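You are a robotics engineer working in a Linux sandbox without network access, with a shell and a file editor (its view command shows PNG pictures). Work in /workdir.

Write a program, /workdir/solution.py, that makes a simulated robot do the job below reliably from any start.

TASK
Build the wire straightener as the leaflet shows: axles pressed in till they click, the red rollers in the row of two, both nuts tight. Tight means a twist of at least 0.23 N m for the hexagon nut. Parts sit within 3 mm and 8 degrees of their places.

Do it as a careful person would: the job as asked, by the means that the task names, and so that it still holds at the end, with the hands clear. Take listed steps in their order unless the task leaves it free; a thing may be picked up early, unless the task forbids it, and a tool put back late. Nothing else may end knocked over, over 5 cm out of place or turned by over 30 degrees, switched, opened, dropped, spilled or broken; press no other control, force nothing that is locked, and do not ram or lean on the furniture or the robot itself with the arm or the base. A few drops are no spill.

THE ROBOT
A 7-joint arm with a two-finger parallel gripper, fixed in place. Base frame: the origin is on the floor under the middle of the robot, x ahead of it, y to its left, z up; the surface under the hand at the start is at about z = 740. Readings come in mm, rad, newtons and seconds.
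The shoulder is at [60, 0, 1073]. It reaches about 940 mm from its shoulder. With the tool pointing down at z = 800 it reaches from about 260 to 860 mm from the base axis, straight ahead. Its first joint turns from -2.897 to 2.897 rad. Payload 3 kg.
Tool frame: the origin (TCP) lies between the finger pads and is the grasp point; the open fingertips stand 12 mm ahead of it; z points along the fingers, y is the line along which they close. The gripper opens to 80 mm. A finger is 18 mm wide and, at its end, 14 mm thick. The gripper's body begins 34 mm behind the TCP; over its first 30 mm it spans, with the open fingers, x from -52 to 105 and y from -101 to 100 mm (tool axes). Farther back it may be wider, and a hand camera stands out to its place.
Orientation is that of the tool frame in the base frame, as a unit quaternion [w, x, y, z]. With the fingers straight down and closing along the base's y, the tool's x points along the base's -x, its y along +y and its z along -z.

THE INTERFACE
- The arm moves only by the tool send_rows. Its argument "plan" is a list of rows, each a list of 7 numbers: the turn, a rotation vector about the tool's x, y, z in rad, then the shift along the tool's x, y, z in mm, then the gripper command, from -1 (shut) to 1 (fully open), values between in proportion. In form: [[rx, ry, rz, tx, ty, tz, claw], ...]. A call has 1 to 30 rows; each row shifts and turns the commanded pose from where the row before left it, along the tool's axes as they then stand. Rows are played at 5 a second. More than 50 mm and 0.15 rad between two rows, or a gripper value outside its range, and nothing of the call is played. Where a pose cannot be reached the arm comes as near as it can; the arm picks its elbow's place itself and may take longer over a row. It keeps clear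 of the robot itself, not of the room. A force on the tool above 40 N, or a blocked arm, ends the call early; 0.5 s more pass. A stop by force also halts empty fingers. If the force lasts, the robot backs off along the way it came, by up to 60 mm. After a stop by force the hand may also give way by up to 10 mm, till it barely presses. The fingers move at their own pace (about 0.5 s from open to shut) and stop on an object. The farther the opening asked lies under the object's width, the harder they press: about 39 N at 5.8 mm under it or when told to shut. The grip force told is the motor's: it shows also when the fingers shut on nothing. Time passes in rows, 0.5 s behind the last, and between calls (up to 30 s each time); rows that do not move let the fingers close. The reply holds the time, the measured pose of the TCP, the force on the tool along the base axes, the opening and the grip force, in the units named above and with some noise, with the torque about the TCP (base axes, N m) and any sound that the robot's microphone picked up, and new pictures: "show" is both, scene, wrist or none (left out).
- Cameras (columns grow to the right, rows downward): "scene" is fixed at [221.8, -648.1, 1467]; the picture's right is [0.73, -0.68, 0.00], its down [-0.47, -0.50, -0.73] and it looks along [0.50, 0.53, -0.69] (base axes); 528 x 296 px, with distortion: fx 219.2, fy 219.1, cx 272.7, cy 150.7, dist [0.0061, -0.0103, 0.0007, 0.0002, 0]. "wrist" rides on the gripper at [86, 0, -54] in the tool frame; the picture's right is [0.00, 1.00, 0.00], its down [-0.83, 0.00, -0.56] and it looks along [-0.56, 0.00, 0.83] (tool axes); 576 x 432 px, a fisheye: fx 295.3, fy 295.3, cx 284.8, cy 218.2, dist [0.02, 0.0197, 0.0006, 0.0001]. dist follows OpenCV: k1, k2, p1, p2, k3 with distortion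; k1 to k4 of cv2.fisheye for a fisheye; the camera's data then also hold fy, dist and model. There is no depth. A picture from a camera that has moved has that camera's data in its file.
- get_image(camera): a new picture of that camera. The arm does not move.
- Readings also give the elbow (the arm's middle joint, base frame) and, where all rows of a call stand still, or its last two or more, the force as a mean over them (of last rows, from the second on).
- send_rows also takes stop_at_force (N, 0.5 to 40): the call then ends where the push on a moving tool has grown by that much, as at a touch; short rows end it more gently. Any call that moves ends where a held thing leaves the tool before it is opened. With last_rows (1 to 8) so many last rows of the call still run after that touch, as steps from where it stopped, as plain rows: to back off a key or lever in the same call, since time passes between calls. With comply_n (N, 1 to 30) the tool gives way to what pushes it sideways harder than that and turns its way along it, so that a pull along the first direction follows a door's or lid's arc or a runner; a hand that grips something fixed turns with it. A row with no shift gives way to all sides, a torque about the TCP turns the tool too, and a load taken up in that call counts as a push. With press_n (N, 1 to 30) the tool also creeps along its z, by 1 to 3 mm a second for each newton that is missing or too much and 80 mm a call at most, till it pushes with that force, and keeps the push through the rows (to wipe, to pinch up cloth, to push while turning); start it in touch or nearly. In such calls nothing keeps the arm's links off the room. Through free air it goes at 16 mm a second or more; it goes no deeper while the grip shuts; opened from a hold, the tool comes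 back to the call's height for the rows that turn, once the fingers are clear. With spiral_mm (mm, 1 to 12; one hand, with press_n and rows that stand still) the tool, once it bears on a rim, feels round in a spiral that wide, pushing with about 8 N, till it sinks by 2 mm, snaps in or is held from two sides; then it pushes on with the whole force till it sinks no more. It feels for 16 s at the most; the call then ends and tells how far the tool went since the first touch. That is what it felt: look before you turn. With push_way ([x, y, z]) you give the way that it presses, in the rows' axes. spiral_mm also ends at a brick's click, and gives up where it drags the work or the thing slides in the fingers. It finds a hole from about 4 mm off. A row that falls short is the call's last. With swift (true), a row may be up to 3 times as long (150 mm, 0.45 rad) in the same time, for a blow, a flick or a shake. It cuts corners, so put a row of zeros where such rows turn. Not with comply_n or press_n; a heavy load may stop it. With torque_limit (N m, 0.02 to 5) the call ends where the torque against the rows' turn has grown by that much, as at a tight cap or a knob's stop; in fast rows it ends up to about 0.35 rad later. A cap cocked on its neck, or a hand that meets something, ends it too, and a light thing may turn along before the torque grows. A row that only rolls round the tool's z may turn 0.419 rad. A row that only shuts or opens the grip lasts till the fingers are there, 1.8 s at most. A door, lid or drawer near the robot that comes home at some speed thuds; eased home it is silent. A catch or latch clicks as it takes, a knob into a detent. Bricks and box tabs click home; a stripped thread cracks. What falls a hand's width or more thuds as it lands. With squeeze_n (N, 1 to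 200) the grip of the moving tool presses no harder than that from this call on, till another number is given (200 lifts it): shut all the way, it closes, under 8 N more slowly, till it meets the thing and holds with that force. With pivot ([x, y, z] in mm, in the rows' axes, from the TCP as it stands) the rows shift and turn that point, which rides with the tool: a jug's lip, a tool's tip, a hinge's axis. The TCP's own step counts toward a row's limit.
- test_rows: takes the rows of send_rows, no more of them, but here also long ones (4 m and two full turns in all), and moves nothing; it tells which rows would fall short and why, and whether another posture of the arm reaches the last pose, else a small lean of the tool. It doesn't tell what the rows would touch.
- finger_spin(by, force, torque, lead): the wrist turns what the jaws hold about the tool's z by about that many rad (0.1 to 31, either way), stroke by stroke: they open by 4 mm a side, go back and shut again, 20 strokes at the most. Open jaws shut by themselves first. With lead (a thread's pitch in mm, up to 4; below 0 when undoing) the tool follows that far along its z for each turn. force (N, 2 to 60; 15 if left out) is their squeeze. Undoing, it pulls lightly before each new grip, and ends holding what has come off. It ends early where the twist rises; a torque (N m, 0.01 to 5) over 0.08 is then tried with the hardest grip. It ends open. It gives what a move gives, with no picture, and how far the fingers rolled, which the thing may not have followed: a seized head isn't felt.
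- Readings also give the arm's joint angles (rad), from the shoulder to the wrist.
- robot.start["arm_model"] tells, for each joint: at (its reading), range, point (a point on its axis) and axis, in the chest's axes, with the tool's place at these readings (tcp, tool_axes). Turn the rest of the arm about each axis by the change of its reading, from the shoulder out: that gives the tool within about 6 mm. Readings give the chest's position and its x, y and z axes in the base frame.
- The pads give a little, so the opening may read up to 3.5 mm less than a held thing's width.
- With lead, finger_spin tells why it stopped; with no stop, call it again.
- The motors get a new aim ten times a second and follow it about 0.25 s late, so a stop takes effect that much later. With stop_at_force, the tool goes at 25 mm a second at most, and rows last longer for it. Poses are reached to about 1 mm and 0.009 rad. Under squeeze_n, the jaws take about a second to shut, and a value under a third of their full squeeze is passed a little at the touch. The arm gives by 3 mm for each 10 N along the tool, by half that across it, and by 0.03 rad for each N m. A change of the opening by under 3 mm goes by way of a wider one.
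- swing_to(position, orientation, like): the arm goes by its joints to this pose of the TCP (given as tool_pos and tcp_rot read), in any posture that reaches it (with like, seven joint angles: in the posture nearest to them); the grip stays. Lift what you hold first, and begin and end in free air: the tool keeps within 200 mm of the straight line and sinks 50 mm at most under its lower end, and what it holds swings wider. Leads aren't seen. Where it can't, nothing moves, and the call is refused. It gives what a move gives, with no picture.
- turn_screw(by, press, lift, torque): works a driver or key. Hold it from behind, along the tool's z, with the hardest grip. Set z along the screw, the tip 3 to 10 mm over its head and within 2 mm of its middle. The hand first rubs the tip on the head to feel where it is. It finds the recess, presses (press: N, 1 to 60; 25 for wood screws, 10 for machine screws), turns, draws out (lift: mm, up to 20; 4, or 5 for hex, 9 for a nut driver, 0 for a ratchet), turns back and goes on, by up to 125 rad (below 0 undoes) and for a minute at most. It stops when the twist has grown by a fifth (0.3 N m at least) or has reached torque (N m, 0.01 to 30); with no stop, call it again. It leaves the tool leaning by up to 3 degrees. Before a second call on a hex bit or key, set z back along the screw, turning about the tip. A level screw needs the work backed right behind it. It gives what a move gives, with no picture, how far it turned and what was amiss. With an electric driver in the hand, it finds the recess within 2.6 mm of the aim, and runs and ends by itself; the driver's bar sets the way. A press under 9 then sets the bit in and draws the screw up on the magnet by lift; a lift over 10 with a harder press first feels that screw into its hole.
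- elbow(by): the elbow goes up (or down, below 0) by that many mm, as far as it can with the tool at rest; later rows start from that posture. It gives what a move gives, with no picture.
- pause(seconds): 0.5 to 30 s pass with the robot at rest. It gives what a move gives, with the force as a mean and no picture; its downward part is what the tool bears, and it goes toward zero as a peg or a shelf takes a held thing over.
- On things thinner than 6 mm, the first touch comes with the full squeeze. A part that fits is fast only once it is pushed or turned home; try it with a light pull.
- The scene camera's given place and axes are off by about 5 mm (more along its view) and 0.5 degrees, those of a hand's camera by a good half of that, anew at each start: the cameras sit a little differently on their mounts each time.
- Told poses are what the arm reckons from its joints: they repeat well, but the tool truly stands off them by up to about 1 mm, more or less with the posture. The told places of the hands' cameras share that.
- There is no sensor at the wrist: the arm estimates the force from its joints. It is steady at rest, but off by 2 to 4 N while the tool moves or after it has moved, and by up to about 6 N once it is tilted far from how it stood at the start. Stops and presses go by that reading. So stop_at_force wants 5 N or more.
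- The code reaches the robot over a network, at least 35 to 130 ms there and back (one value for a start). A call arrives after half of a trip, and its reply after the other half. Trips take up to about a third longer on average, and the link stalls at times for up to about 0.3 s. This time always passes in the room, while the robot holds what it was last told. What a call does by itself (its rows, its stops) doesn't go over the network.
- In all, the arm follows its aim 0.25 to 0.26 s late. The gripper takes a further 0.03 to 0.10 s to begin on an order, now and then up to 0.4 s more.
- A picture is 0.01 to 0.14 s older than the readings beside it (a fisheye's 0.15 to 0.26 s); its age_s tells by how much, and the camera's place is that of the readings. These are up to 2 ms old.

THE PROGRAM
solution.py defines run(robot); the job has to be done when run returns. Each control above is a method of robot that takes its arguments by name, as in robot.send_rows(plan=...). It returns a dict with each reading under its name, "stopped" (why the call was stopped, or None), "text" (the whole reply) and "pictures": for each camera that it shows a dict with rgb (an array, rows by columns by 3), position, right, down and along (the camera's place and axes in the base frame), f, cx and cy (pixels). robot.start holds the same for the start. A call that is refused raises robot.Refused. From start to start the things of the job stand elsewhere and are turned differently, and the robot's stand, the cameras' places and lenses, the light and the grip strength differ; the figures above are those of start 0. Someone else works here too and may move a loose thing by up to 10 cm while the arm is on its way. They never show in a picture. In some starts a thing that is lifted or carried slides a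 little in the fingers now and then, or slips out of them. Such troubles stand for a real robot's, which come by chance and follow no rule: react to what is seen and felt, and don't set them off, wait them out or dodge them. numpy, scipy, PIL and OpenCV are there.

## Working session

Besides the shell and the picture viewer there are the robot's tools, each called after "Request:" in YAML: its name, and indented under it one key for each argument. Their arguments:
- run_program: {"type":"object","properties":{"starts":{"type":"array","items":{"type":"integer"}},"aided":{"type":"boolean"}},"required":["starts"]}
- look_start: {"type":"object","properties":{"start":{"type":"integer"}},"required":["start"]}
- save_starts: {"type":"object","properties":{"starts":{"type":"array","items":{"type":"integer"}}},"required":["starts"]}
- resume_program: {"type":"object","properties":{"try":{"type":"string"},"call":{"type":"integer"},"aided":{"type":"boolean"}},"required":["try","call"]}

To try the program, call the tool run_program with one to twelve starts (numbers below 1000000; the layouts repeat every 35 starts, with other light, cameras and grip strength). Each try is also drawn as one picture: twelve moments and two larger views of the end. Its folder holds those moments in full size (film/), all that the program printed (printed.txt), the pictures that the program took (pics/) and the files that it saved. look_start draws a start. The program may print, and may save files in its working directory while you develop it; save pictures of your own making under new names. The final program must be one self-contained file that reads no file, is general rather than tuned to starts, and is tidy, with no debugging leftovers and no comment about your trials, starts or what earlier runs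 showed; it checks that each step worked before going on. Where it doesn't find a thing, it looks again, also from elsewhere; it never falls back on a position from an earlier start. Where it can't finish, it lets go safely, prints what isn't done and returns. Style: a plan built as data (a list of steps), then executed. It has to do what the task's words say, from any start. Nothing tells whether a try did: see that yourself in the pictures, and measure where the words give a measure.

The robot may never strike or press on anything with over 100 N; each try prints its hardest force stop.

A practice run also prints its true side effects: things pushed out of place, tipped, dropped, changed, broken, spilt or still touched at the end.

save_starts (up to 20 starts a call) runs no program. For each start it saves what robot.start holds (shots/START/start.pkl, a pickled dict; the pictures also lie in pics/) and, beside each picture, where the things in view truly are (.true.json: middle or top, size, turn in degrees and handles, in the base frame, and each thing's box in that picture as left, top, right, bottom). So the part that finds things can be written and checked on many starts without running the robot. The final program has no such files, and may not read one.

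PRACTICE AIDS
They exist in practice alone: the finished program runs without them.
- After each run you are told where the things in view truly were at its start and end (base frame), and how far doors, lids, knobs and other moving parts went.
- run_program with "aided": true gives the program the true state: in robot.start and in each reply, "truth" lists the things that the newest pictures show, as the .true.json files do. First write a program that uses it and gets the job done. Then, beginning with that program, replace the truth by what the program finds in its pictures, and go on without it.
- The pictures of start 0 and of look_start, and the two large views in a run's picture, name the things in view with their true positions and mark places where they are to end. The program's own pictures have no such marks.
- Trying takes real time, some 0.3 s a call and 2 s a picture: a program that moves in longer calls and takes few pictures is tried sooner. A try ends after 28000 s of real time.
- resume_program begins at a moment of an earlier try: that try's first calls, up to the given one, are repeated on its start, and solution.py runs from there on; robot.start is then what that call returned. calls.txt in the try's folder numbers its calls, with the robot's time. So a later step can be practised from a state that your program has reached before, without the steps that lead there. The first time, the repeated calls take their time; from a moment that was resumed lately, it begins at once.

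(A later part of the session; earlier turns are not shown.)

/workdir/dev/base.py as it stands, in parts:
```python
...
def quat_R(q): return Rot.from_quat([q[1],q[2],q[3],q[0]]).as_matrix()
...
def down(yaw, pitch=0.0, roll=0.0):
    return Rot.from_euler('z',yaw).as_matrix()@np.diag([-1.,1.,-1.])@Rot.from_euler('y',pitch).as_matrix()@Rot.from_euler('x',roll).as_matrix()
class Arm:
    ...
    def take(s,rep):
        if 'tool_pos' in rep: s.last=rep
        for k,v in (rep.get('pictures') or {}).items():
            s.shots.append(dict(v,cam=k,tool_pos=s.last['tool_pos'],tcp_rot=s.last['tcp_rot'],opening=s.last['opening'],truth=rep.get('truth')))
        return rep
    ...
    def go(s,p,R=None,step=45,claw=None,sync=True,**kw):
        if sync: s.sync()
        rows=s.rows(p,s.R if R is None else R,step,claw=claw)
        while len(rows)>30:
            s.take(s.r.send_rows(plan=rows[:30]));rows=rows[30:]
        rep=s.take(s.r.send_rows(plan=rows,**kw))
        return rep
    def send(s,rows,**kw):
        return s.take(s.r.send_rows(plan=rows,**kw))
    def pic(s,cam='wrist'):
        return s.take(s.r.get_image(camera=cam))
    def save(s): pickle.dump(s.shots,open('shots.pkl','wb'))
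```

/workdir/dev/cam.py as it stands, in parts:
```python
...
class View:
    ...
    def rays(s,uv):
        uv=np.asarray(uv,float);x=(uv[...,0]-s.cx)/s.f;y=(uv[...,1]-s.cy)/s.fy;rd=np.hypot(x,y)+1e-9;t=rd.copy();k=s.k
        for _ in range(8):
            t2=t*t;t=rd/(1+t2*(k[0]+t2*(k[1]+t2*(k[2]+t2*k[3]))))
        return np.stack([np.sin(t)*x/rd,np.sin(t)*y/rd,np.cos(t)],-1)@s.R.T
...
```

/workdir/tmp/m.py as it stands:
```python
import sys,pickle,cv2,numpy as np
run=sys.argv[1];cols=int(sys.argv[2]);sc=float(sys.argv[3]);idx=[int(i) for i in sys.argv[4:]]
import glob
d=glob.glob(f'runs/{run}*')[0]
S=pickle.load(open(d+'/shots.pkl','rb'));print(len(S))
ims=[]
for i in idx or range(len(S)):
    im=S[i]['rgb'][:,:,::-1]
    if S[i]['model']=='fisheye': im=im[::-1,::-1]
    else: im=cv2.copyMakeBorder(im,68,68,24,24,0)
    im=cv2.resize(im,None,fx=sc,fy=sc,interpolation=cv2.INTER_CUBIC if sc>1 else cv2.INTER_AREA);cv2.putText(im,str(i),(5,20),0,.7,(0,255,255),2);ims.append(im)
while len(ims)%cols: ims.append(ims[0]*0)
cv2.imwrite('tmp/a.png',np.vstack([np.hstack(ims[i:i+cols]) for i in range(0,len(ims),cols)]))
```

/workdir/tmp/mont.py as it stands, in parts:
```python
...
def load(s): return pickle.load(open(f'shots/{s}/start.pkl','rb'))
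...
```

View /workdir/tmp/a.png

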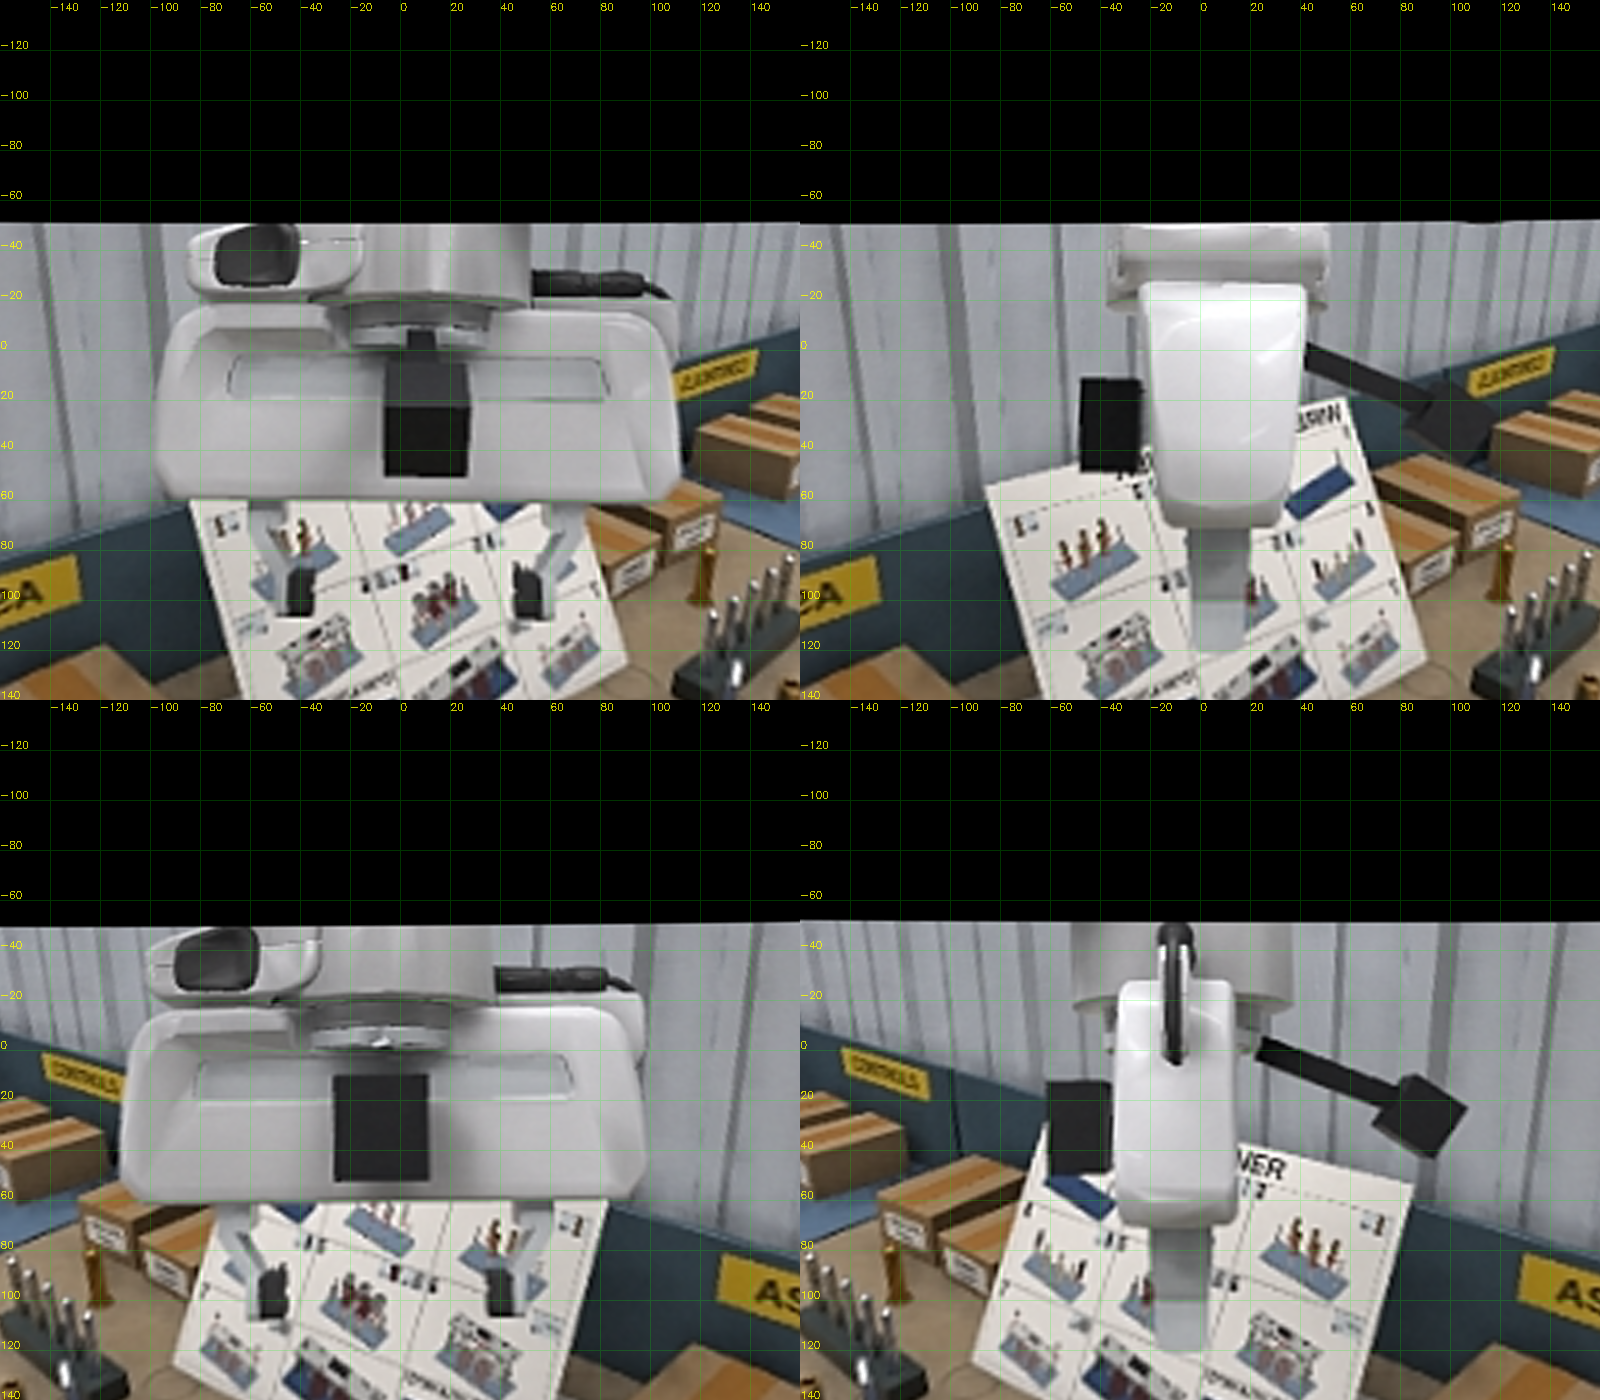

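```bash
cd /workdir; cat > dev/e6.py <<'E'
def brief(tag,r):
    t=[l for l in r['text'].split('\n') if not l.startswith(('joint','elbow','chest','stops so','tcp_rot'))]
    print(tag,'|',' ; '.join(t).replace('the commanded pose now lies on the row\'s line, as far along as the tool got',''))
def run(robot):
    a=Arm(robot)
    def still(n=1,**kw): return a.send([[0,0,0,0,0,0,a.claw]]*n,**kw)
    def err(p,R):
        Rm=quat_R(a.last['tcp_rot']);return np.r_[np.array(a.last['tool_pos'])-p,Rot.from_matrix(Rm@R.T).as_rotvec()*100].round(1).tolist()
    def settle(p,R):
        a.go(p,R)
        if np.linalg.norm(np.array(a.last['tool_pos'])-p)>.3: a.go(p,R)
    def pick(p,R,w):
        a.go([p[0],p[1],930],R,claw=(w+24)/40-1)
        settle(np.array(p)+[0,0,30],R)
        brief('down',a.go(p,R,step=15,stop_at_force=10))
        a.claw=-1; brief('shut',still(1,show='wrist'))
        brief('lift',a.go([p[0],p[1],950],R,step=25,show='wrist'))
    R=down(0)
    for p in ([500,100,960],[550,-100,950]):
        print('repeat')
        for i in range(6): a.go(p,R); print(err(p,R))
        print('still')
        for i in range(2): still(2); print(err(p,R))
        print('down')
        for i in range(1,9): a.send([[0,0,0,0,0,3,1]]); print(err(np.array(p)-[0,0,3*i],R))
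    R=down(np.radians(13))
    pick([626.1,-111.7,753.5],R,17)
    a.go([500,0,950],R)
    R=down(0)
    dst=[518.5,-138.2]
    a.go([*dst,950],R)
    settle([*dst,882],R)
    brief('above',still(2,show='wrist'))
    brief('touch',a.go([*dst,866],R,step=3,stop_at_force=6))
    brief('still',still(2,show='wrist'))
    for i in range(5):
        r=a.take(robot.finger_spin(by=31,lead=1.5,torque=0.35,force=15)); brief('spin',r); a.pic()
    a.claw=0.2
    a.go([*dst,950],R,show='wrist')
    a.go([504,232,950],R)
    pick([504,232,807],R,24)
    dst=[519.6+2,117.8-1.5]
    a.go([*dst,950],R)
    settle([*dst,936],R)
    brief('touch',a.go([*dst,910],R,step=3,stop_at_force=6))
    brief('spiral',still(5,press_n=8,spiral_mm=5))
    brief('touch',a.go([*a.last['tool_pos'][:2],827],R,step=5,stop_at_force=8))
    a.claw=0; brief('open',still(1))
    a.go([*dst,950],R,show='wrist')
    # push the bed
    a.go([590,60,900],R,claw=-1); a.go([590,60,760],R,step=20)
    brief('push',a.go([560,60,760],R,step=3,stop_at_force=25)); brief('push',a.go([560,60,760],R,step=3,stop_at_force=25))
    a.go([590,60,760],R);a.go([590,60,950],R)
    a.save()
E
cat dev/base.py dev/e6.py > solution.py
```

```text
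(no output)
```

Request:
run_program:
  starts: [0]
  aided: true

```text
start 0: the program ran to its end; ended at 95 s after 77 calls; force stops 0; side effects: none; picture: runs/010_start0/film.png
truly, at the start (base frame, mm): straightener bed middle [519.0, -10.0, 800.0], turned -90.0 degrees; bronze liner middle [708.0, 260.0, 778.0], turned -117.0 degrees; silver grooved roller middle [608.0, -219.0, 776.0], turned 15.0 degrees; bronze liner middle [712.0, 430.0, 778.0], turned -47.0 degrees; silver grooved roller middle [475.0, -245.0, 776.0], turned 80.0 degrees; bronze liner middle [327.0, 169.0, 778.0], turned -40.0 degrees; silver grooved roller middle [650.0, -353.0, 776.0], turned 28.0 degrees; bronze liner middle [379.0, 297.0, 778.0], turned 179.0 degrees; red grooved roller middle [444.0, -507.0, 776.0], turned 56.0 degrees; bronze liner middle [621.0, 136.0, 778.0], turned 179.0 degrees; red grooved roller middle [546.0, -426.0, 776.0], turned 113.0 degrees; black spacer tube middle [317.0, 370.0, 778.0], turned 111.0 degrees; black spacer tube middle [504.0, 232.0, 778.0], turned -83.0 degrees; top plate middle [381.0, -15.0, 754.0], turned -90.0 degrees; roller axle middle [597.0, 373.0, 794.0], turned -92.0 degrees; roller axle middle [596.0, 331.0, 794.0], turned -92.0 degrees
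truly, at the end (base frame, mm): straightener bed middle [515.0, -9.0, 800.0], turned -89.0 degrees; bronze liner middle [708.0, 260.0, 778.0], turned -117.0 degrees; silver grooved roller middle [608.0, -219.0, 776.0], turned 15.0 degrees; bronze liner middle [712.0, 430.0, 778.0], turned -47.0 degrees; silver grooved roller middle [475.0, -245.0, 776.0], turned 80.0 degrees; bronze liner middle [327.0, 169.0, 778.0], turned -40.0 degrees; silver grooved roller middle [650.0, -353.0, 776.0], turned 28.0 degrees; bronze liner middle [379.0, 297.0, 778.0], turned 179.0 degrees; red grooved roller middle [444.0, -507.0, 776.0], turned 56.0 degrees; bronze liner middle [621.0, 136.0, 778.0], turned 179.0 degrees; red grooved roller middle [546.0, -426.0, 776.0], turned 113.0 degrees; black spacer tube middle [317.0, 370.0, 778.0], turned 111.0 degrees; black spacer tube middle [513.0, 118.0, 796.0], turned -81.0 degrees; top plate middle [381.0, -15.0, 754.0], turned -90.0 degrees; roller axle middle [597.0, 373.0, 794.0], turned -92.0 degrees; roller axle middle [596.0, 331.0, 794.0], turned -92.0 degrees
wrist_force: [0.2, 0.1, 1.1] ; mean force: [0.37, 0.34, 1.03] ; moment: [-0.1, 0.09, 0.02] ; opening: 0.0 ; finger_force: 23.1 ; fingers rolled: 0.0 ; strokes: 0 ; stopped: the jaws are shut, and hold nothing
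spin | time_s: 54.0 ; tool_pos: [517.6, -137.9, 872.4] ; wrist_force: [0.7, 0.4, 1.4] ; mean force: [0.42, 0.4, 1.05] ; moment: [-0.12, 0.12, 0.02] ; opening: 0.0 ; finger_force: 22.3 ; fingers rolled: 0.0 ; strokes: 0 ; stopped: the jaws are shut, and hold nothing
spin | time_s: 56.1 ; tool_pos: [517.6, -137.9, 872.4] ; wrist_force: [0.9, 0.2, 1.5] ; mean force: [0.61, 0.13, 1.36] ; moment: [-0.12, 0.14, 0.03] ; opening: 0.0 ; finger_force: 23.0 ; fingers rolled: 0.0 ; strokes: 0 ; stopped: the jaws are shut, and hold nothing
down | time_s: 64.0 ; tool_pos: [503.6, 232.3, 806.9] ; wrist_force: [0.6, 0.9, 1.2] ; moment: [-0.03, 0.16, -0.13] ; opening: 48.0 ; finger_force: 0.1
shut | time_s: 64.9 ; tool_pos: [503.6, 232.3, 807.0] ; wrist_force: [0.8, 1.1, 1.2] ; mean force: [0.64, 1.14, 1.26] ; moment: [-0.07, 0.17, -0.11] ; opening: 23.5 ; finger_force: 39.4
lift | time_s: 66.7 ; tool_pos: [504.4, 233.0, 950.3] ; wrist_force: [0.6, -0.7, -0.4] ; moment: [0.11, 0.04, -0.16] ; opening: 23.5 ; finger_force: 38.6
touch | time_s: 71.0 ; tool_pos: [521.7, 116.2, 927.2] ; wrist_force: [0.8, -0.9, 2.6] ; moment: [0.28, 0.17, -0.12] ; opening: 23.5 ; finger_force: 39.5 ; stopped in row 5: the force on the tool changed by as much as was asked; 
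spiral | time_s: 82.0 ; tool_pos: [518.6, 118.1, 847.5] ; wrist_force: [1.6, 0.5, 0.3] ; mean force: [1.44, 0.16, 2.45] ; moment: [-0.13, 0.29, 0.06] ; opening: 23.5 ; finger_force: 39.2 ; the tool went since the first touch: [-3.2, 1.7, -79.8]
touch | time_s: 83.6 ; tool_pos: [519.0, 118.4, 827.0] ; wrist_force: [0.5, -0.4, 0.5] ; moment: [-0.1, 0.19, 0.16] ; opening: 23.5 ; finger_force: 38.6
open | time_s: 84.5 ; tool_pos: [519.0, 118.3, 827.1] ; wrist_force: [0.5, 0.0, 0.7] ; mean force: [0.44, -0.28, 0.81] ; moment: [-0.08, 0.21, 0.14] ; opening: 40.6 ; finger_force: 0.0
push | time_s: 90.4 ; tool_pos: [586.4, 59.7, 760.9] ; wrist_force: [0.7, -0.3, 0.1] ; moment: [0.07, 0.17, -0.06] ; opening: 0.0 ; finger_force: 26.2 ; stopped in row 5: the force on the tool changed by as much as was asked; 
push | time_s: 92.1 ; tool_pos: [583.0, 59.7, 761.2] ; wrist_force: [1.2, -1.2, 1.3] ; moment: [0.2, 0.27, -0.03] ; opening: 0.0 ; finger_force: 26.9 ; stopped in row 5: the force on the tool changed by as much as was asked;
```

```bash
cd /workdir; cat runs/010_start0/printed.txt | cut -c1-500
```

```text
repeat
[0.7, -0.7, -0.4, 0.2, 0.4, 0.2]
[-0.6, -0.2, 0.7, 0.0, 0.0, 0.0]
[0.6, 0.7, -0.5, 0.0, 0.0, 0.0]
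[-0.5, 0.2, 0.8, 0.0, 0.0, 0.0]
[-0.5, 0.2, -0.5, 0.0, 0.0, 0.0]
[0.4, -0.5, -0.6, 0.0, 0.0, 0.0]
still
[0.3, -0.5, -0.6, 0.0, 0.0, 0.0]
[0.3, -0.5, -0.6, 0.0, 0.0, 0.0]
down
[0.5, -0.4, 0.1, 0.0, 0.0, 0.0]
[0.2, -0.4, -0.4, 0.0, 0.0, 0.0]
[0.3, -0.5, 0.0, 0.0, 0.0, 0.0]
[0.6, -0.4, -0.2, 0.0, 0.0, 0.0]
[0.6, -0.3, 0.6, 0.0, 0.0, 0.0]
[0.7, -0.5, 0.4, 0.0, 0.0, 0.0]
[0.5, -0.3, 0.0, 0.0, 0.0, 0.0]
[0.6, -0.5, -0.4, 0.0, 0.0, 0.0]
repeat
[0.3, 1.2, 1.4, 0.0, 0.0, 0.0]
[-0.8, 0.1, -0.2, 0.0, 0.0, 0.0]
[0.0, -0.7, -0.3, 0.0, 0.0, 0.0]
[0.0, -0.7, -0.2, 0.0, 0.0, 0.0]
[0.8, 0.1, 0.6, 0.0, 0.0, 0.0]
[-0.7, 0.0, -0.2, 0.0, 0.0, 0.0]
still
[-0.6, 0.1, -0.1, 0.0, 0.0, 0.0]
[-0.6, 0.1, -0.1, 0.0, 0.0, 0.0]
down
[-0.5, 0.1, 0.2, 0.0, 0.0, 0.0]
[-0.5, 0.1, 0.1, 0.0, 0.0, 0.0]
[-0.7, 0.4, -0.4, 0.0, 0.0, 0.0]
[-0.7, 0.2, -0.5, 0.0, 0.0, 0.0]
[-0.5, 0.1, 0.2, 0.0, 0.0, 0.0]
[-0.5, 0.3, -0.4, 0.0, 0.0, 0.0]
[-0.2, 0.1, -0.1, 0.0, 0.0, 0.0]
[-0.4, 0.2, -0.3, 0.0, 0.0, 0.0]
down | time_s: 32.8 ; tool_pos: [627.8, -111.4, 783.5] ; wrist_force: [-0.2, 1.1, 1.7] ; moment: [-0.04, -0.02, -0.05] ; opening: 41.0 ; finger_force: 0.0 ; stopped in row 1: the force on the tool changed by as much as was asked; 
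shut | time_s: 33.8 ; tool_pos: [627.8, -111.7, 783.5] ; wrist_force: [2.0, 0.7, 0.4] ; mean force: [1.73, 0.68, 0.69] ; moment: [0.06, 0.18, -0.09] ; opening: 0.0 ; finger_force: 22.8
lift | time_s: 35.7 ; tool_pos: [625.8, -112.0, 950.0] ; wrist_force: [1.6, 1.4, 1.2] ; moment: [-0.22, 0.14, 0.04] ; opening: 0.0 ; finger_force: 22.9
above | time_s: 42.8 ; tool_pos: [518.3, -138.6, 881.7] ; wrist_force: [0.3, 0.2, 1.9] ; mean force: [0.48, 0.31, 1.75] ; moment: [0.12, 0.21, -0.09] ; opening: 0.0 ; finger_force: 22.6
touch | time_s: 44.5 ; tool_pos: [517.6, -137.9, 872.4] ; wrist_force: [-0.6, 0.5, 2.0] ; moment: [-0.13, 0.02, 0.02] ; opening: 0.0 ; finger_force: 22.5 ; stopped in row 6: the force on the tool changed by as much as was asked; 
still | time_s: 45.5 ; tool_pos: [517.6, -137.9, 872.4] ; wrist_force: [0.2, 0.8, 1.5] ; mean force: [-0.07, 0.75, 1.45] ; moment: [-0.16, 0.08, 0.03] ; opening: 0.0 ; finger_force: 23.0
spin | time_s: 47.6 ; tool_pos: [517.6, -137.9, 872.4] ; wrist_force: [0.4, 0.8, 1.6] ; mean force: [0.36, 0.86, 1.26] ; moment: [-0.14, 0.13, 0.04] ; opening: 0.0 ; finger_force: 22.8 ; fingers rolled: 0.0 ; strokes: 0 ; stopped: the jaws are shut, and hold nothing
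spin | time_s: 49.7 ; tool_pos: [517.6, -137.9, 872.4] ; wrist_force: [0.0, 0.2, 1.5] ; mean force: [0.37, 0.52, 1.47] ; moment: [-0.09, 0.08, 0.04] ; opening: 0.0 ; finger_force: 22.3 ; fingers rolled: 0.0 ; strokes: 0 ; stopped: the jaws are shut, and hold nothing
spin | time_s: 51.8 ; tool_pos: [517.6, -137.9, 872.4] ; wrist_force: [0.2, 0.1, 1.1] ; mean force: [0.37, 0.34, 1.03] ; moment: [-0.1, 0.09, 0.02] ; opening: 0.0 ; finger_force: 23.1 ; fingers rolled: 0.0 ; strokes: 0 ; stopped: the jaws are shut, and hold nothing
spin | time_s: 54.0 ; tool_pos: [517.6, -137.9, 872.4] ; wrist_force: [0.7, 0.4, 1.4] ; mean force: [0.42, 0.4, 1.05] ; moment: [-0.12, 0.12, 0.02] ; opening: 0.0 ; finger_force: 22.3 ; fingers rolled: 0.0 ; strokes: 0 ; stopped: the jaws are shut, and hold nothing
spin | time_s: 56.1 ; tool_pos: [517.6, -137.9, 872.4] ; wrist_force: [0.9, 0.2, 1.5] ; mean force: [0.61, 0.13, 1.36] ; moment: [-0.12, 0.14, 0.03] ; opening: 0.0 ; finger_force: 23.0 ; fingers rolled: 0.0 ; strokes: 0 ; stopped: the jaws are shut, and hold nothing
down | time_s: 64.0 ; tool_pos: [503.6, 232.3, 806.9] ; wrist_force: [0.6, 0.9, 1.2] ; moment: [-0.03, 0.16, -0.13] ; opening: 48.0 ; finger_force: 0.1
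shut | time_s: 64.9 ; tool_pos: [503.6, 232.3, 807.0] ; wrist_force: [0.8, 1.1, 1.2] ; mean force: [0.64, 1.14, 1.26] ; moment: [-0.07, 0.17, -0.11] ; opening: 23.5 ; finger_force: 39.4
lift | time_s: 66.7 ; tool_pos: [504.4, 233.0, 950.3] ; wrist_force: [0.6, -0.7, -0.4] ; moment: [0.11, 0.04, -0.16] ; opening: 23.5 ; finger_force: 38.6
touch | time_s: 71.0 ; tool_pos: [521.7, 116.2, 927.2] ; wrist_force: [0.8, -0.9, 2.6] ; moment: [0.28, 0.17, -0.12] ; opening: 23.5 ; finger_force: 39.5 ; stopped in row 5: the force on the tool changed by as much as was asked; 
spiral | time_s: 82.0 ; tool_pos: [518.6, 118.1, 847.5] ; wrist_force: [1.6, 0.5, 0.3] ; mean force: [1.44, 0.16, 2.45] ; moment: [-0.13, 0.29, 0.06] ; opening: 23.5 ; finger_force: 39.2 ; the tool went since the first touch: [-3.2, 1.7, -79.8]
touch | time_s: 83.6 ; tool_pos: [519.0, 118.4, 827.0] ; wrist_force: [0.5, -0.4, 0.5] ; moment: [-0.1, 0.19, 0.16] ; opening: 23.5 ; finger_force: 38.6
open | time_s: 84.5 ; tool_pos: [519.0, 118.3, 827.1] ; wrist_force: [0.5, 0.0, 0.7] ; mean force: [0.44, -0.28, 0.81] ; moment: [-0.08, 0.21, 0.14] ; opening: 40.6 ; finger_force: 0.0
push | time_s: 90.4 ; tool_pos: [586.4, 59.7, 760.9] ; wrist_force: [0.7, -0.3, 0.1] ; moment: [0.07, 0.17, -0.06] ; opening: 0.0 ; finger_force: 26.2 ; stopped in row 5: the force on the tool changed by as much as was asked; 
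push | time_s: 92.1 ; tool_pos: [583.0, 59.7, 761.2] ; wrist_force: [1.2, -1.2, 1.3] ; moment: [0.2, 0.27, -0.03] ; opening: 0.0 ; finger_force: 26.9 ; stopped in row 5: the force on the tool changed by as much as was asked; 
```

```bash
cd /workdir; python3 - <<'E'
s=open('dev/e6.py').read()
i=s.index("    for p in ([500,100,960]");j=s.index("    R=down(np.radians(13))")
s=s[:i]+"""    a.go([500,100,960],R)
    for d in (0.1,0.1,0.1,0.1,-.1,-.1,-.1,.3,.3,-.3,-.3,.6,-.6,.6,.6,1,-1,-1,2,-2):
        p=np.array(a.last['tool_pos']);a.send([[0,0,0,0,d,0,1]]);print(d,(a.last['tool_pos']-p).round(1).tolist(),a.last['tcp_rot'])
"""+s[j:]
s=s.replace("np.radians(13)","np.radians(-47)")
s=s[:s.index("    a.go([504,232,950],R)")]+"    a.save()\n"
s=s.replace("for i in range(5):\n        r=a.take","for i in range(4):\n        r=a.take")
open('dev/e7.py','w').write(s)
E
cat dev/base.py dev/e7.py > solution.py
```

```text
(no output)
```

Request:
run_program:
  starts: [0]
  aided: true

```text
start 0: the program ran to its end; ended at 274 s after 43 calls; force stops 0; side effects: none; picture: runs/011_start0/film.png
truly, at the start (base frame, mm): straightener bed middle [519.0, -10.0, 800.0], turned -90.0 degrees; bronze liner middle [708.0, 260.0, 778.0], turned -117.0 degrees; silver grooved roller middle [608.0, -219.0, 776.0], turned 15.0 degrees; bronze liner middle [712.0, 430.0, 778.0], turned -47.0 degrees; silver grooved roller middle [475.0, -245.0, 776.0], turned 80.0 degrees; bronze liner middle [327.0, 169.0, 778.0], turned -40.0 degrees; silver grooved roller middle [650.0, -353.0, 776.0], turned 28.0 degrees; bronze liner middle [379.0, 297.0, 778.0], turned 179.0 degrees; red grooved roller middle [444.0, -507.0, 776.0], turned 56.0 degrees; bronze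 liner middle [621.0, 136.0, 778.0], turned 179.0 degrees; red grooved roller middle [546.0, -426.0, 776.0], turned 113.0 degrees; black spacer tube middle [317.0, 370.0, 778.0], turned 111.0 degrees; black spacer tube middle [504.0, 232.0, 778.0], turned -83.0 degrees; top plate middle [381.0, -15.0, 754.0], turned -90.0 degrees; roller axle middle [597.0, 373.0, 794.0], turned -92.0 degrees; roller axle middle [596.0, 331.0, 794.0], turned -92.0 degrees
truly, at the end (base frame, mm): straightener bed middle [519.0, -10.0, 800.0], turned -90.0 degrees; bronze liner middle [708.0, 260.0, 778.0], turned -117.0 degrees; silver grooved roller middle [608.0, -219.0, 776.0], turned 15.0 degrees; bronze liner middle [712.0, 430.0, 778.0], turned -47.0 degrees; silver grooved roller middle [475.0, -245.0, 776.0], turned 80.0 degrees; bronze liner middle [327.0, 169.0, 778.0], turned -40.0 degrees; silver grooved roller middle [650.0, -353.0, 776.0], turned 28.0 degrees; bronze liner middle [379.0, 297.0, 778.0], turned 179.0 degrees; red grooved roller middle [444.0, -507.0, 776.0], turned 56.0 degrees; bronze liner middle [621.0, 136.0, 778.0], turned 179.0 degrees; red grooved roller middle [546.0, -426.0, 776.0], turned 113.0 degrees; black spacer tube middle [317.0, 370.0, 778.0], turned 111.0 degrees; black spacer tube middle [504.0, 232.0, 778.0], turned -83.0 degrees; top plate middle [381.0, -15.0, 754.0], turned -90.0 degrees; roller axle middle [597.0, 373.0, 794.0], turned -92.0 degrees; roller axle middle [596.0, 331.0, 794.0], turned -92.0 degrees
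 [0.0, 0.0, 1.0, 0.0]
0.3 [-0.1, 1.5, 0.0] [0.0, 0.0, 1.0, 0.0]
-0.3 [0.0, -0.1, -0.1] [0.0, 0.0, 1.0, 0.0]
-0.3 [-0.1, -1.5, 0.0] [0.0, 0.0, 1.0, 0.0]
0.6 [0.0, 0.9, 0.1] [0.0, 0.0, 1.0, 0.0]
-0.6 [-0.1, -0.2, 0.0] [0.0, 0.0, 1.0, 0.0]
0.6 [0.0, 0.0, 0.0] [0.0, 0.0, 1.0, 0.0]
0.6 [0.0, 0.8, -0.2] [0.0, 0.0, 1.0, 0.0]
1 [0.2, 1.3, 0.4] [0.0, 0.0, 1.0, 0.0]
-1 [-0.3, -1.7, -0.2] [0.0, 0.0, 1.0, 0.0]
-1 [0.0, 0.0, 0.0] [0.0, 0.0, 1.0, 0.0]
2 [0.2, 1.8, 0.2] [0.0, 0.0, 1.0, 0.0]
-2 [0.0, -2.1, -0.3] [0.0, 0.0, 1.0, 0.0]
down | time_s: 23.1 ; tool_pos: [626.1, -110.9, 753.1] ; wrist_force: [1.7, -0.7, 1.5] ; moment: [0.07, 0.12, 0.11] ; opening: 41.0 ; finger_force: 0.0
shut | time_s: 24.1 ; tool_pos: [626.2, -111.0, 753.1] ; wrist_force: [0.6, -0.1, 1.0] ; mean force: [1.04, -0.14, 0.98] ; moment: [0.0, 0.06, 0.02] ; opening: 16.3 ; finger_force: 38.8
lift | time_s: 26.3 ; tool_pos: [624.4, -111.6, 949.7] ; wrist_force: [0.9, 1.2, 0.9] ; moment: [-0.12, 0.19, -0.09] ; opening: 16.3 ; finger_force: 38.6
above | time_s: 32.4 ; tool_pos: [518.3, -137.7, 882.3] ; wrist_force: [0.8, 0.9, 0.6] ; mean force: [1.18, 0.96, 0.47] ; moment: [-0.14, 0.03, -0.1] ; opening: 16.3 ; finger_force: 39.1
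touch | time_s: 34.2 ; tool_pos: [518.6, -137.7, 865.6] ; wrist_force: [0.7, 0.5, 0.7] ; moment: [-0.1, 0.0, 0.07] ; opening: 16.3 ; finger_force: 39.5
still | time_s: 35.1 ; tool_pos: [518.6, -137.7, 865.8] ; wrist_force: [-0.1, 0.1, 0.5] ; mean force: [0.14, 0.27, 0.5] ; moment: [-0.07, -0.06, 0.04] ; opening: 16.3 ; finger_force: 38.8
spin | time_s: 96.5 ; tool_pos: [518.5, -138.2, 862.3] ; wrist_force: [1.2, 0.3, 0.7] ; mean force: [1.24, 0.33, 0.68] ; moment: [-0.01, 0.14, -0.19] ; opening: 27.5 ; finger_force: 0.1 ; fingers rolled: 18.5 ; strokes: 7
spin | time_s: 166.2 ; tool_pos: [518.4, -138.0, 857.5] ; wrist_force: [0.5, -1.3, 1.6] ; mean force: [0.83, -0.57, 1.39] ; moment: [-0.13, 0.07, -0.12] ; opening: 26.5 ; finger_force: 0.2 ; fingers rolled: 18.85 ; strokes: 7
spin | time_s: 200.9 ; tool_pos: [518.0, -137.9, 856.6] ; wrist_force: [1.3, 0.7, 0.8] ; mean force: [1.56, 0.6, 0.58] ; moment: [-0.19, -0.06, -0.11] ; opening: 27.1 ; finger_force: 0.1 ; fingers rolled: 3.875 ; strokes: 4 ; stopped: the twist at the wrist rose to the torque asked for
spin | time_s: 269.3 ; tool_pos: [518.2, -138.3, 856.5] ; wrist_force: [1.5, 0.2, 1.2] ; mean force: [0.87, 0.1, 1.34] ; moment: [-0.14, 0.13, 0.05] ; opening: 27.5 ; finger_force: 0.1 ; fingers rolled: 17.977 ; strokes: 7
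```

```bash
cd /workdir; head -22 runs/011_start0/printed.txt | cut -c1-400; python3 tmp/m.py 011 3 1
```

```text
0.1 [0.0, 0.1, 0.0] [0.0, 0.0, 1.0, 0.0]
0.1 [0.0, 0.0, 0.0] [0.0, 0.0, 1.0, 0.0]
0.1 [0.0, 0.0, 0.0] [0.0, 0.0, 1.0, 0.0]
0.1 [0.0, 0.0, 0.0] [0.0, 0.0, 1.0, 0.0]
-0.1 [0.0, 0.0, 0.0] [0.0, 0.0, 1.0, 0.0]
-0.1 [0.0, 0.0, 0.0] [0.0, 0.0, 1.0, 0.0]
-0.1 [0.0, 0.0, 0.0] [0.0, 0.0, 1.0, 0.0]
0.3 [0.0, 0.0, 0.0] [0.0, 0.0, 1.0, 0.0]
0.3 [-0.1, 1.5, 0.0] [0.0, 0.0, 1.0, 0.0]
-0.3 [0.0, -0.1, -0.1] [0.0, 0.0, 1.0, 0.0]
-0.3 [-0.1, -1.5, 0.0] [0.0, 0.0, 1.0, 0.0]
0.6 [0.0, 0.9, 0.1] [0.0, 0.0, 1.0, 0.0]
-0.6 [-0.1, -0.2, 0.0] [0.0, 0.0, 1.0, 0.0]
0.6 [0.0, 0.0, 0.0] [0.0, 0.0, 1.0, 0.0]
0.6 [0.0, 0.8, -0.2] [0.0, 0.0, 1.0, 0.0]
1 [0.2, 1.3, 0.4] [0.0, 0.0, 1.0, 0.0]
-1 [-0.3, -1.7, -0.2] [0.0, 0.0, 1.0, 0.0]
-1 [0.0, 0.0, 0.0] [0.0, 0.0, 1.0, 0.0]
2 [0.2, 1.8, 0.2] [0.0, 0.0, 1.0, 0.0]
-2 [0.0, -2.1, -0.3] [0.0, 0.0, 1.0, 0.0]
down | time_s: 23.1 ; tool_pos: [626.1, -110.9, 753.1] ; wrist_force: [1.7, -0.7, 1.5] ; moment: [0.07, 0.12, 0.11] ; opening: 41.0 ; finger_force: 0.0
shut | time_s: 24.1 ; tool_pos: [626.2, -111.0, 753.1] ; wrist_force: [0.6, -0.1, 1.0] ; mean force: [1.04, -0.14, 0.98] ; moment: [0.0, 0.06, 0.02] ; opening: 16.3 ; finger_force: 38.8
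9
```

View /workdir/tmp/a.png

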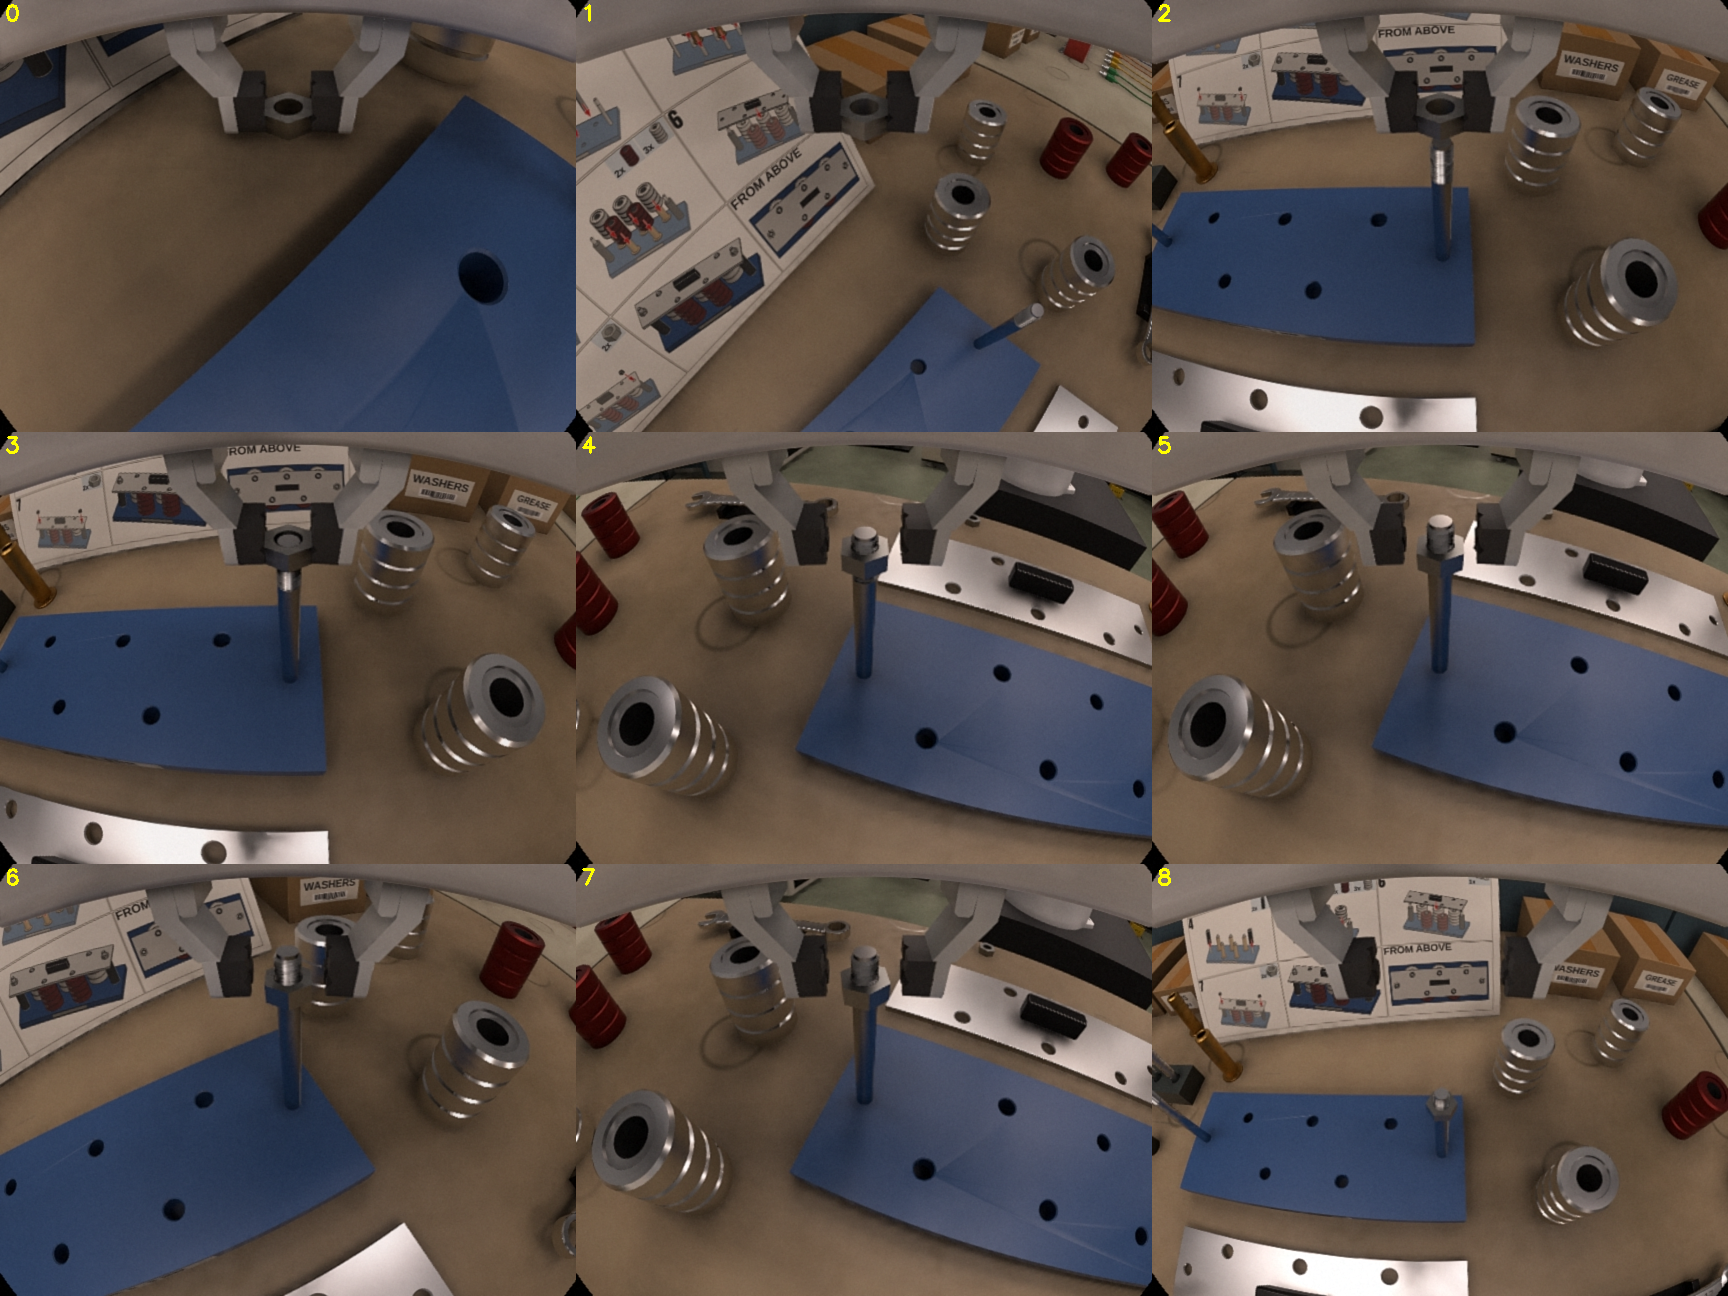

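```bash
cd /workdir; cat > tmp/t.py <<'E'
import sys;sys.path.insert(0,'dev')
from cam import *
np.set_printoptions(precision=1,suppress=True,linewidth=150)
S=pickle.load(open('runs/005_start0/shots.pkl','rb'))
fix=np.load('tmp/fix0.npy')
V=[View(s,fix) for s in S]
def px(x,y): return np.array([575-((x%922)+.5)/1.6+.5,431-((y%691)+.5)/1.6+.5])
def tri(n,obs):
    A=np.zeros((3,3));b=np.zeros(3)
    for i,uv in obs:
        d=V[i].rays(uv);M=np.eye(3)-np.outer(d,d);A+=M;b+=M@V[i].pos
    print(n,np.linalg.solve(A,b))
tri('TL',[(1,px(205,172)),(2,px(1096,150)),(3,px(38,794)),(4,px(1146,742))])
tri('BL',[(1,px(241,507)),(2,px(1143,524)),(3,px(106,1186)),(4,px(1203,1211))])
tri('BR',[(1,px(681,474)),(2,px(1630,485)),(3,px(647,1162)),(4,px(1733,1147))])
tri('TR',[(3,px(650,728)),(4,px(1763,770))])
tri('carton top front left',[(1,px(722,381)),(2,px(1672,381)),(3,px(701,1042))])
tri('carton top front right',[(1,px(822,379)),(2,px(1778,378)),(3,px(841,1040))])
tri('carton bottom',[(1,px(705,432)),(2,px(1652,435)),(3,px(683,1103))])
S=pickle.load(open('runs/006_start0/shots.pkl','rb'));V=[View(s,fix) for s in S]
def px(x,y): return np.array([575-((x%634)+.5)/1.1+.5,431-((y%475)+.5)/1.1+.5])
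tri('rack corner',[(19,px(1746,313)),(20,px(501,777)),(21,px(901,929))])
tri('rack corner',[(19,px(1427,308)),(20,px(140,761)),(21,px(927,644))])
tri('rack corner',[(19,px(1733,262)),(20,px(484,714)),(21,px(983,932))])
E
python3 tmp/t.py
```

```text
TL [ 817.8  217.  1004.6]
BL [669.1 203.8 744.4]
BR [ 707.9 -216.4  742.8]
TR [ 852.7 -199.2 1005.1]
carton top front left [ 747.7 -240.9  831.1]
carton top front right [ 755.3 -382.2  822.1]
carton bottom [ 760.  -261.7  745.2]
rack corner [569.6 186.  771.4]
rack corner [576.8 393.2 769.8]
rack corner [612.7 184.  767.4]
```

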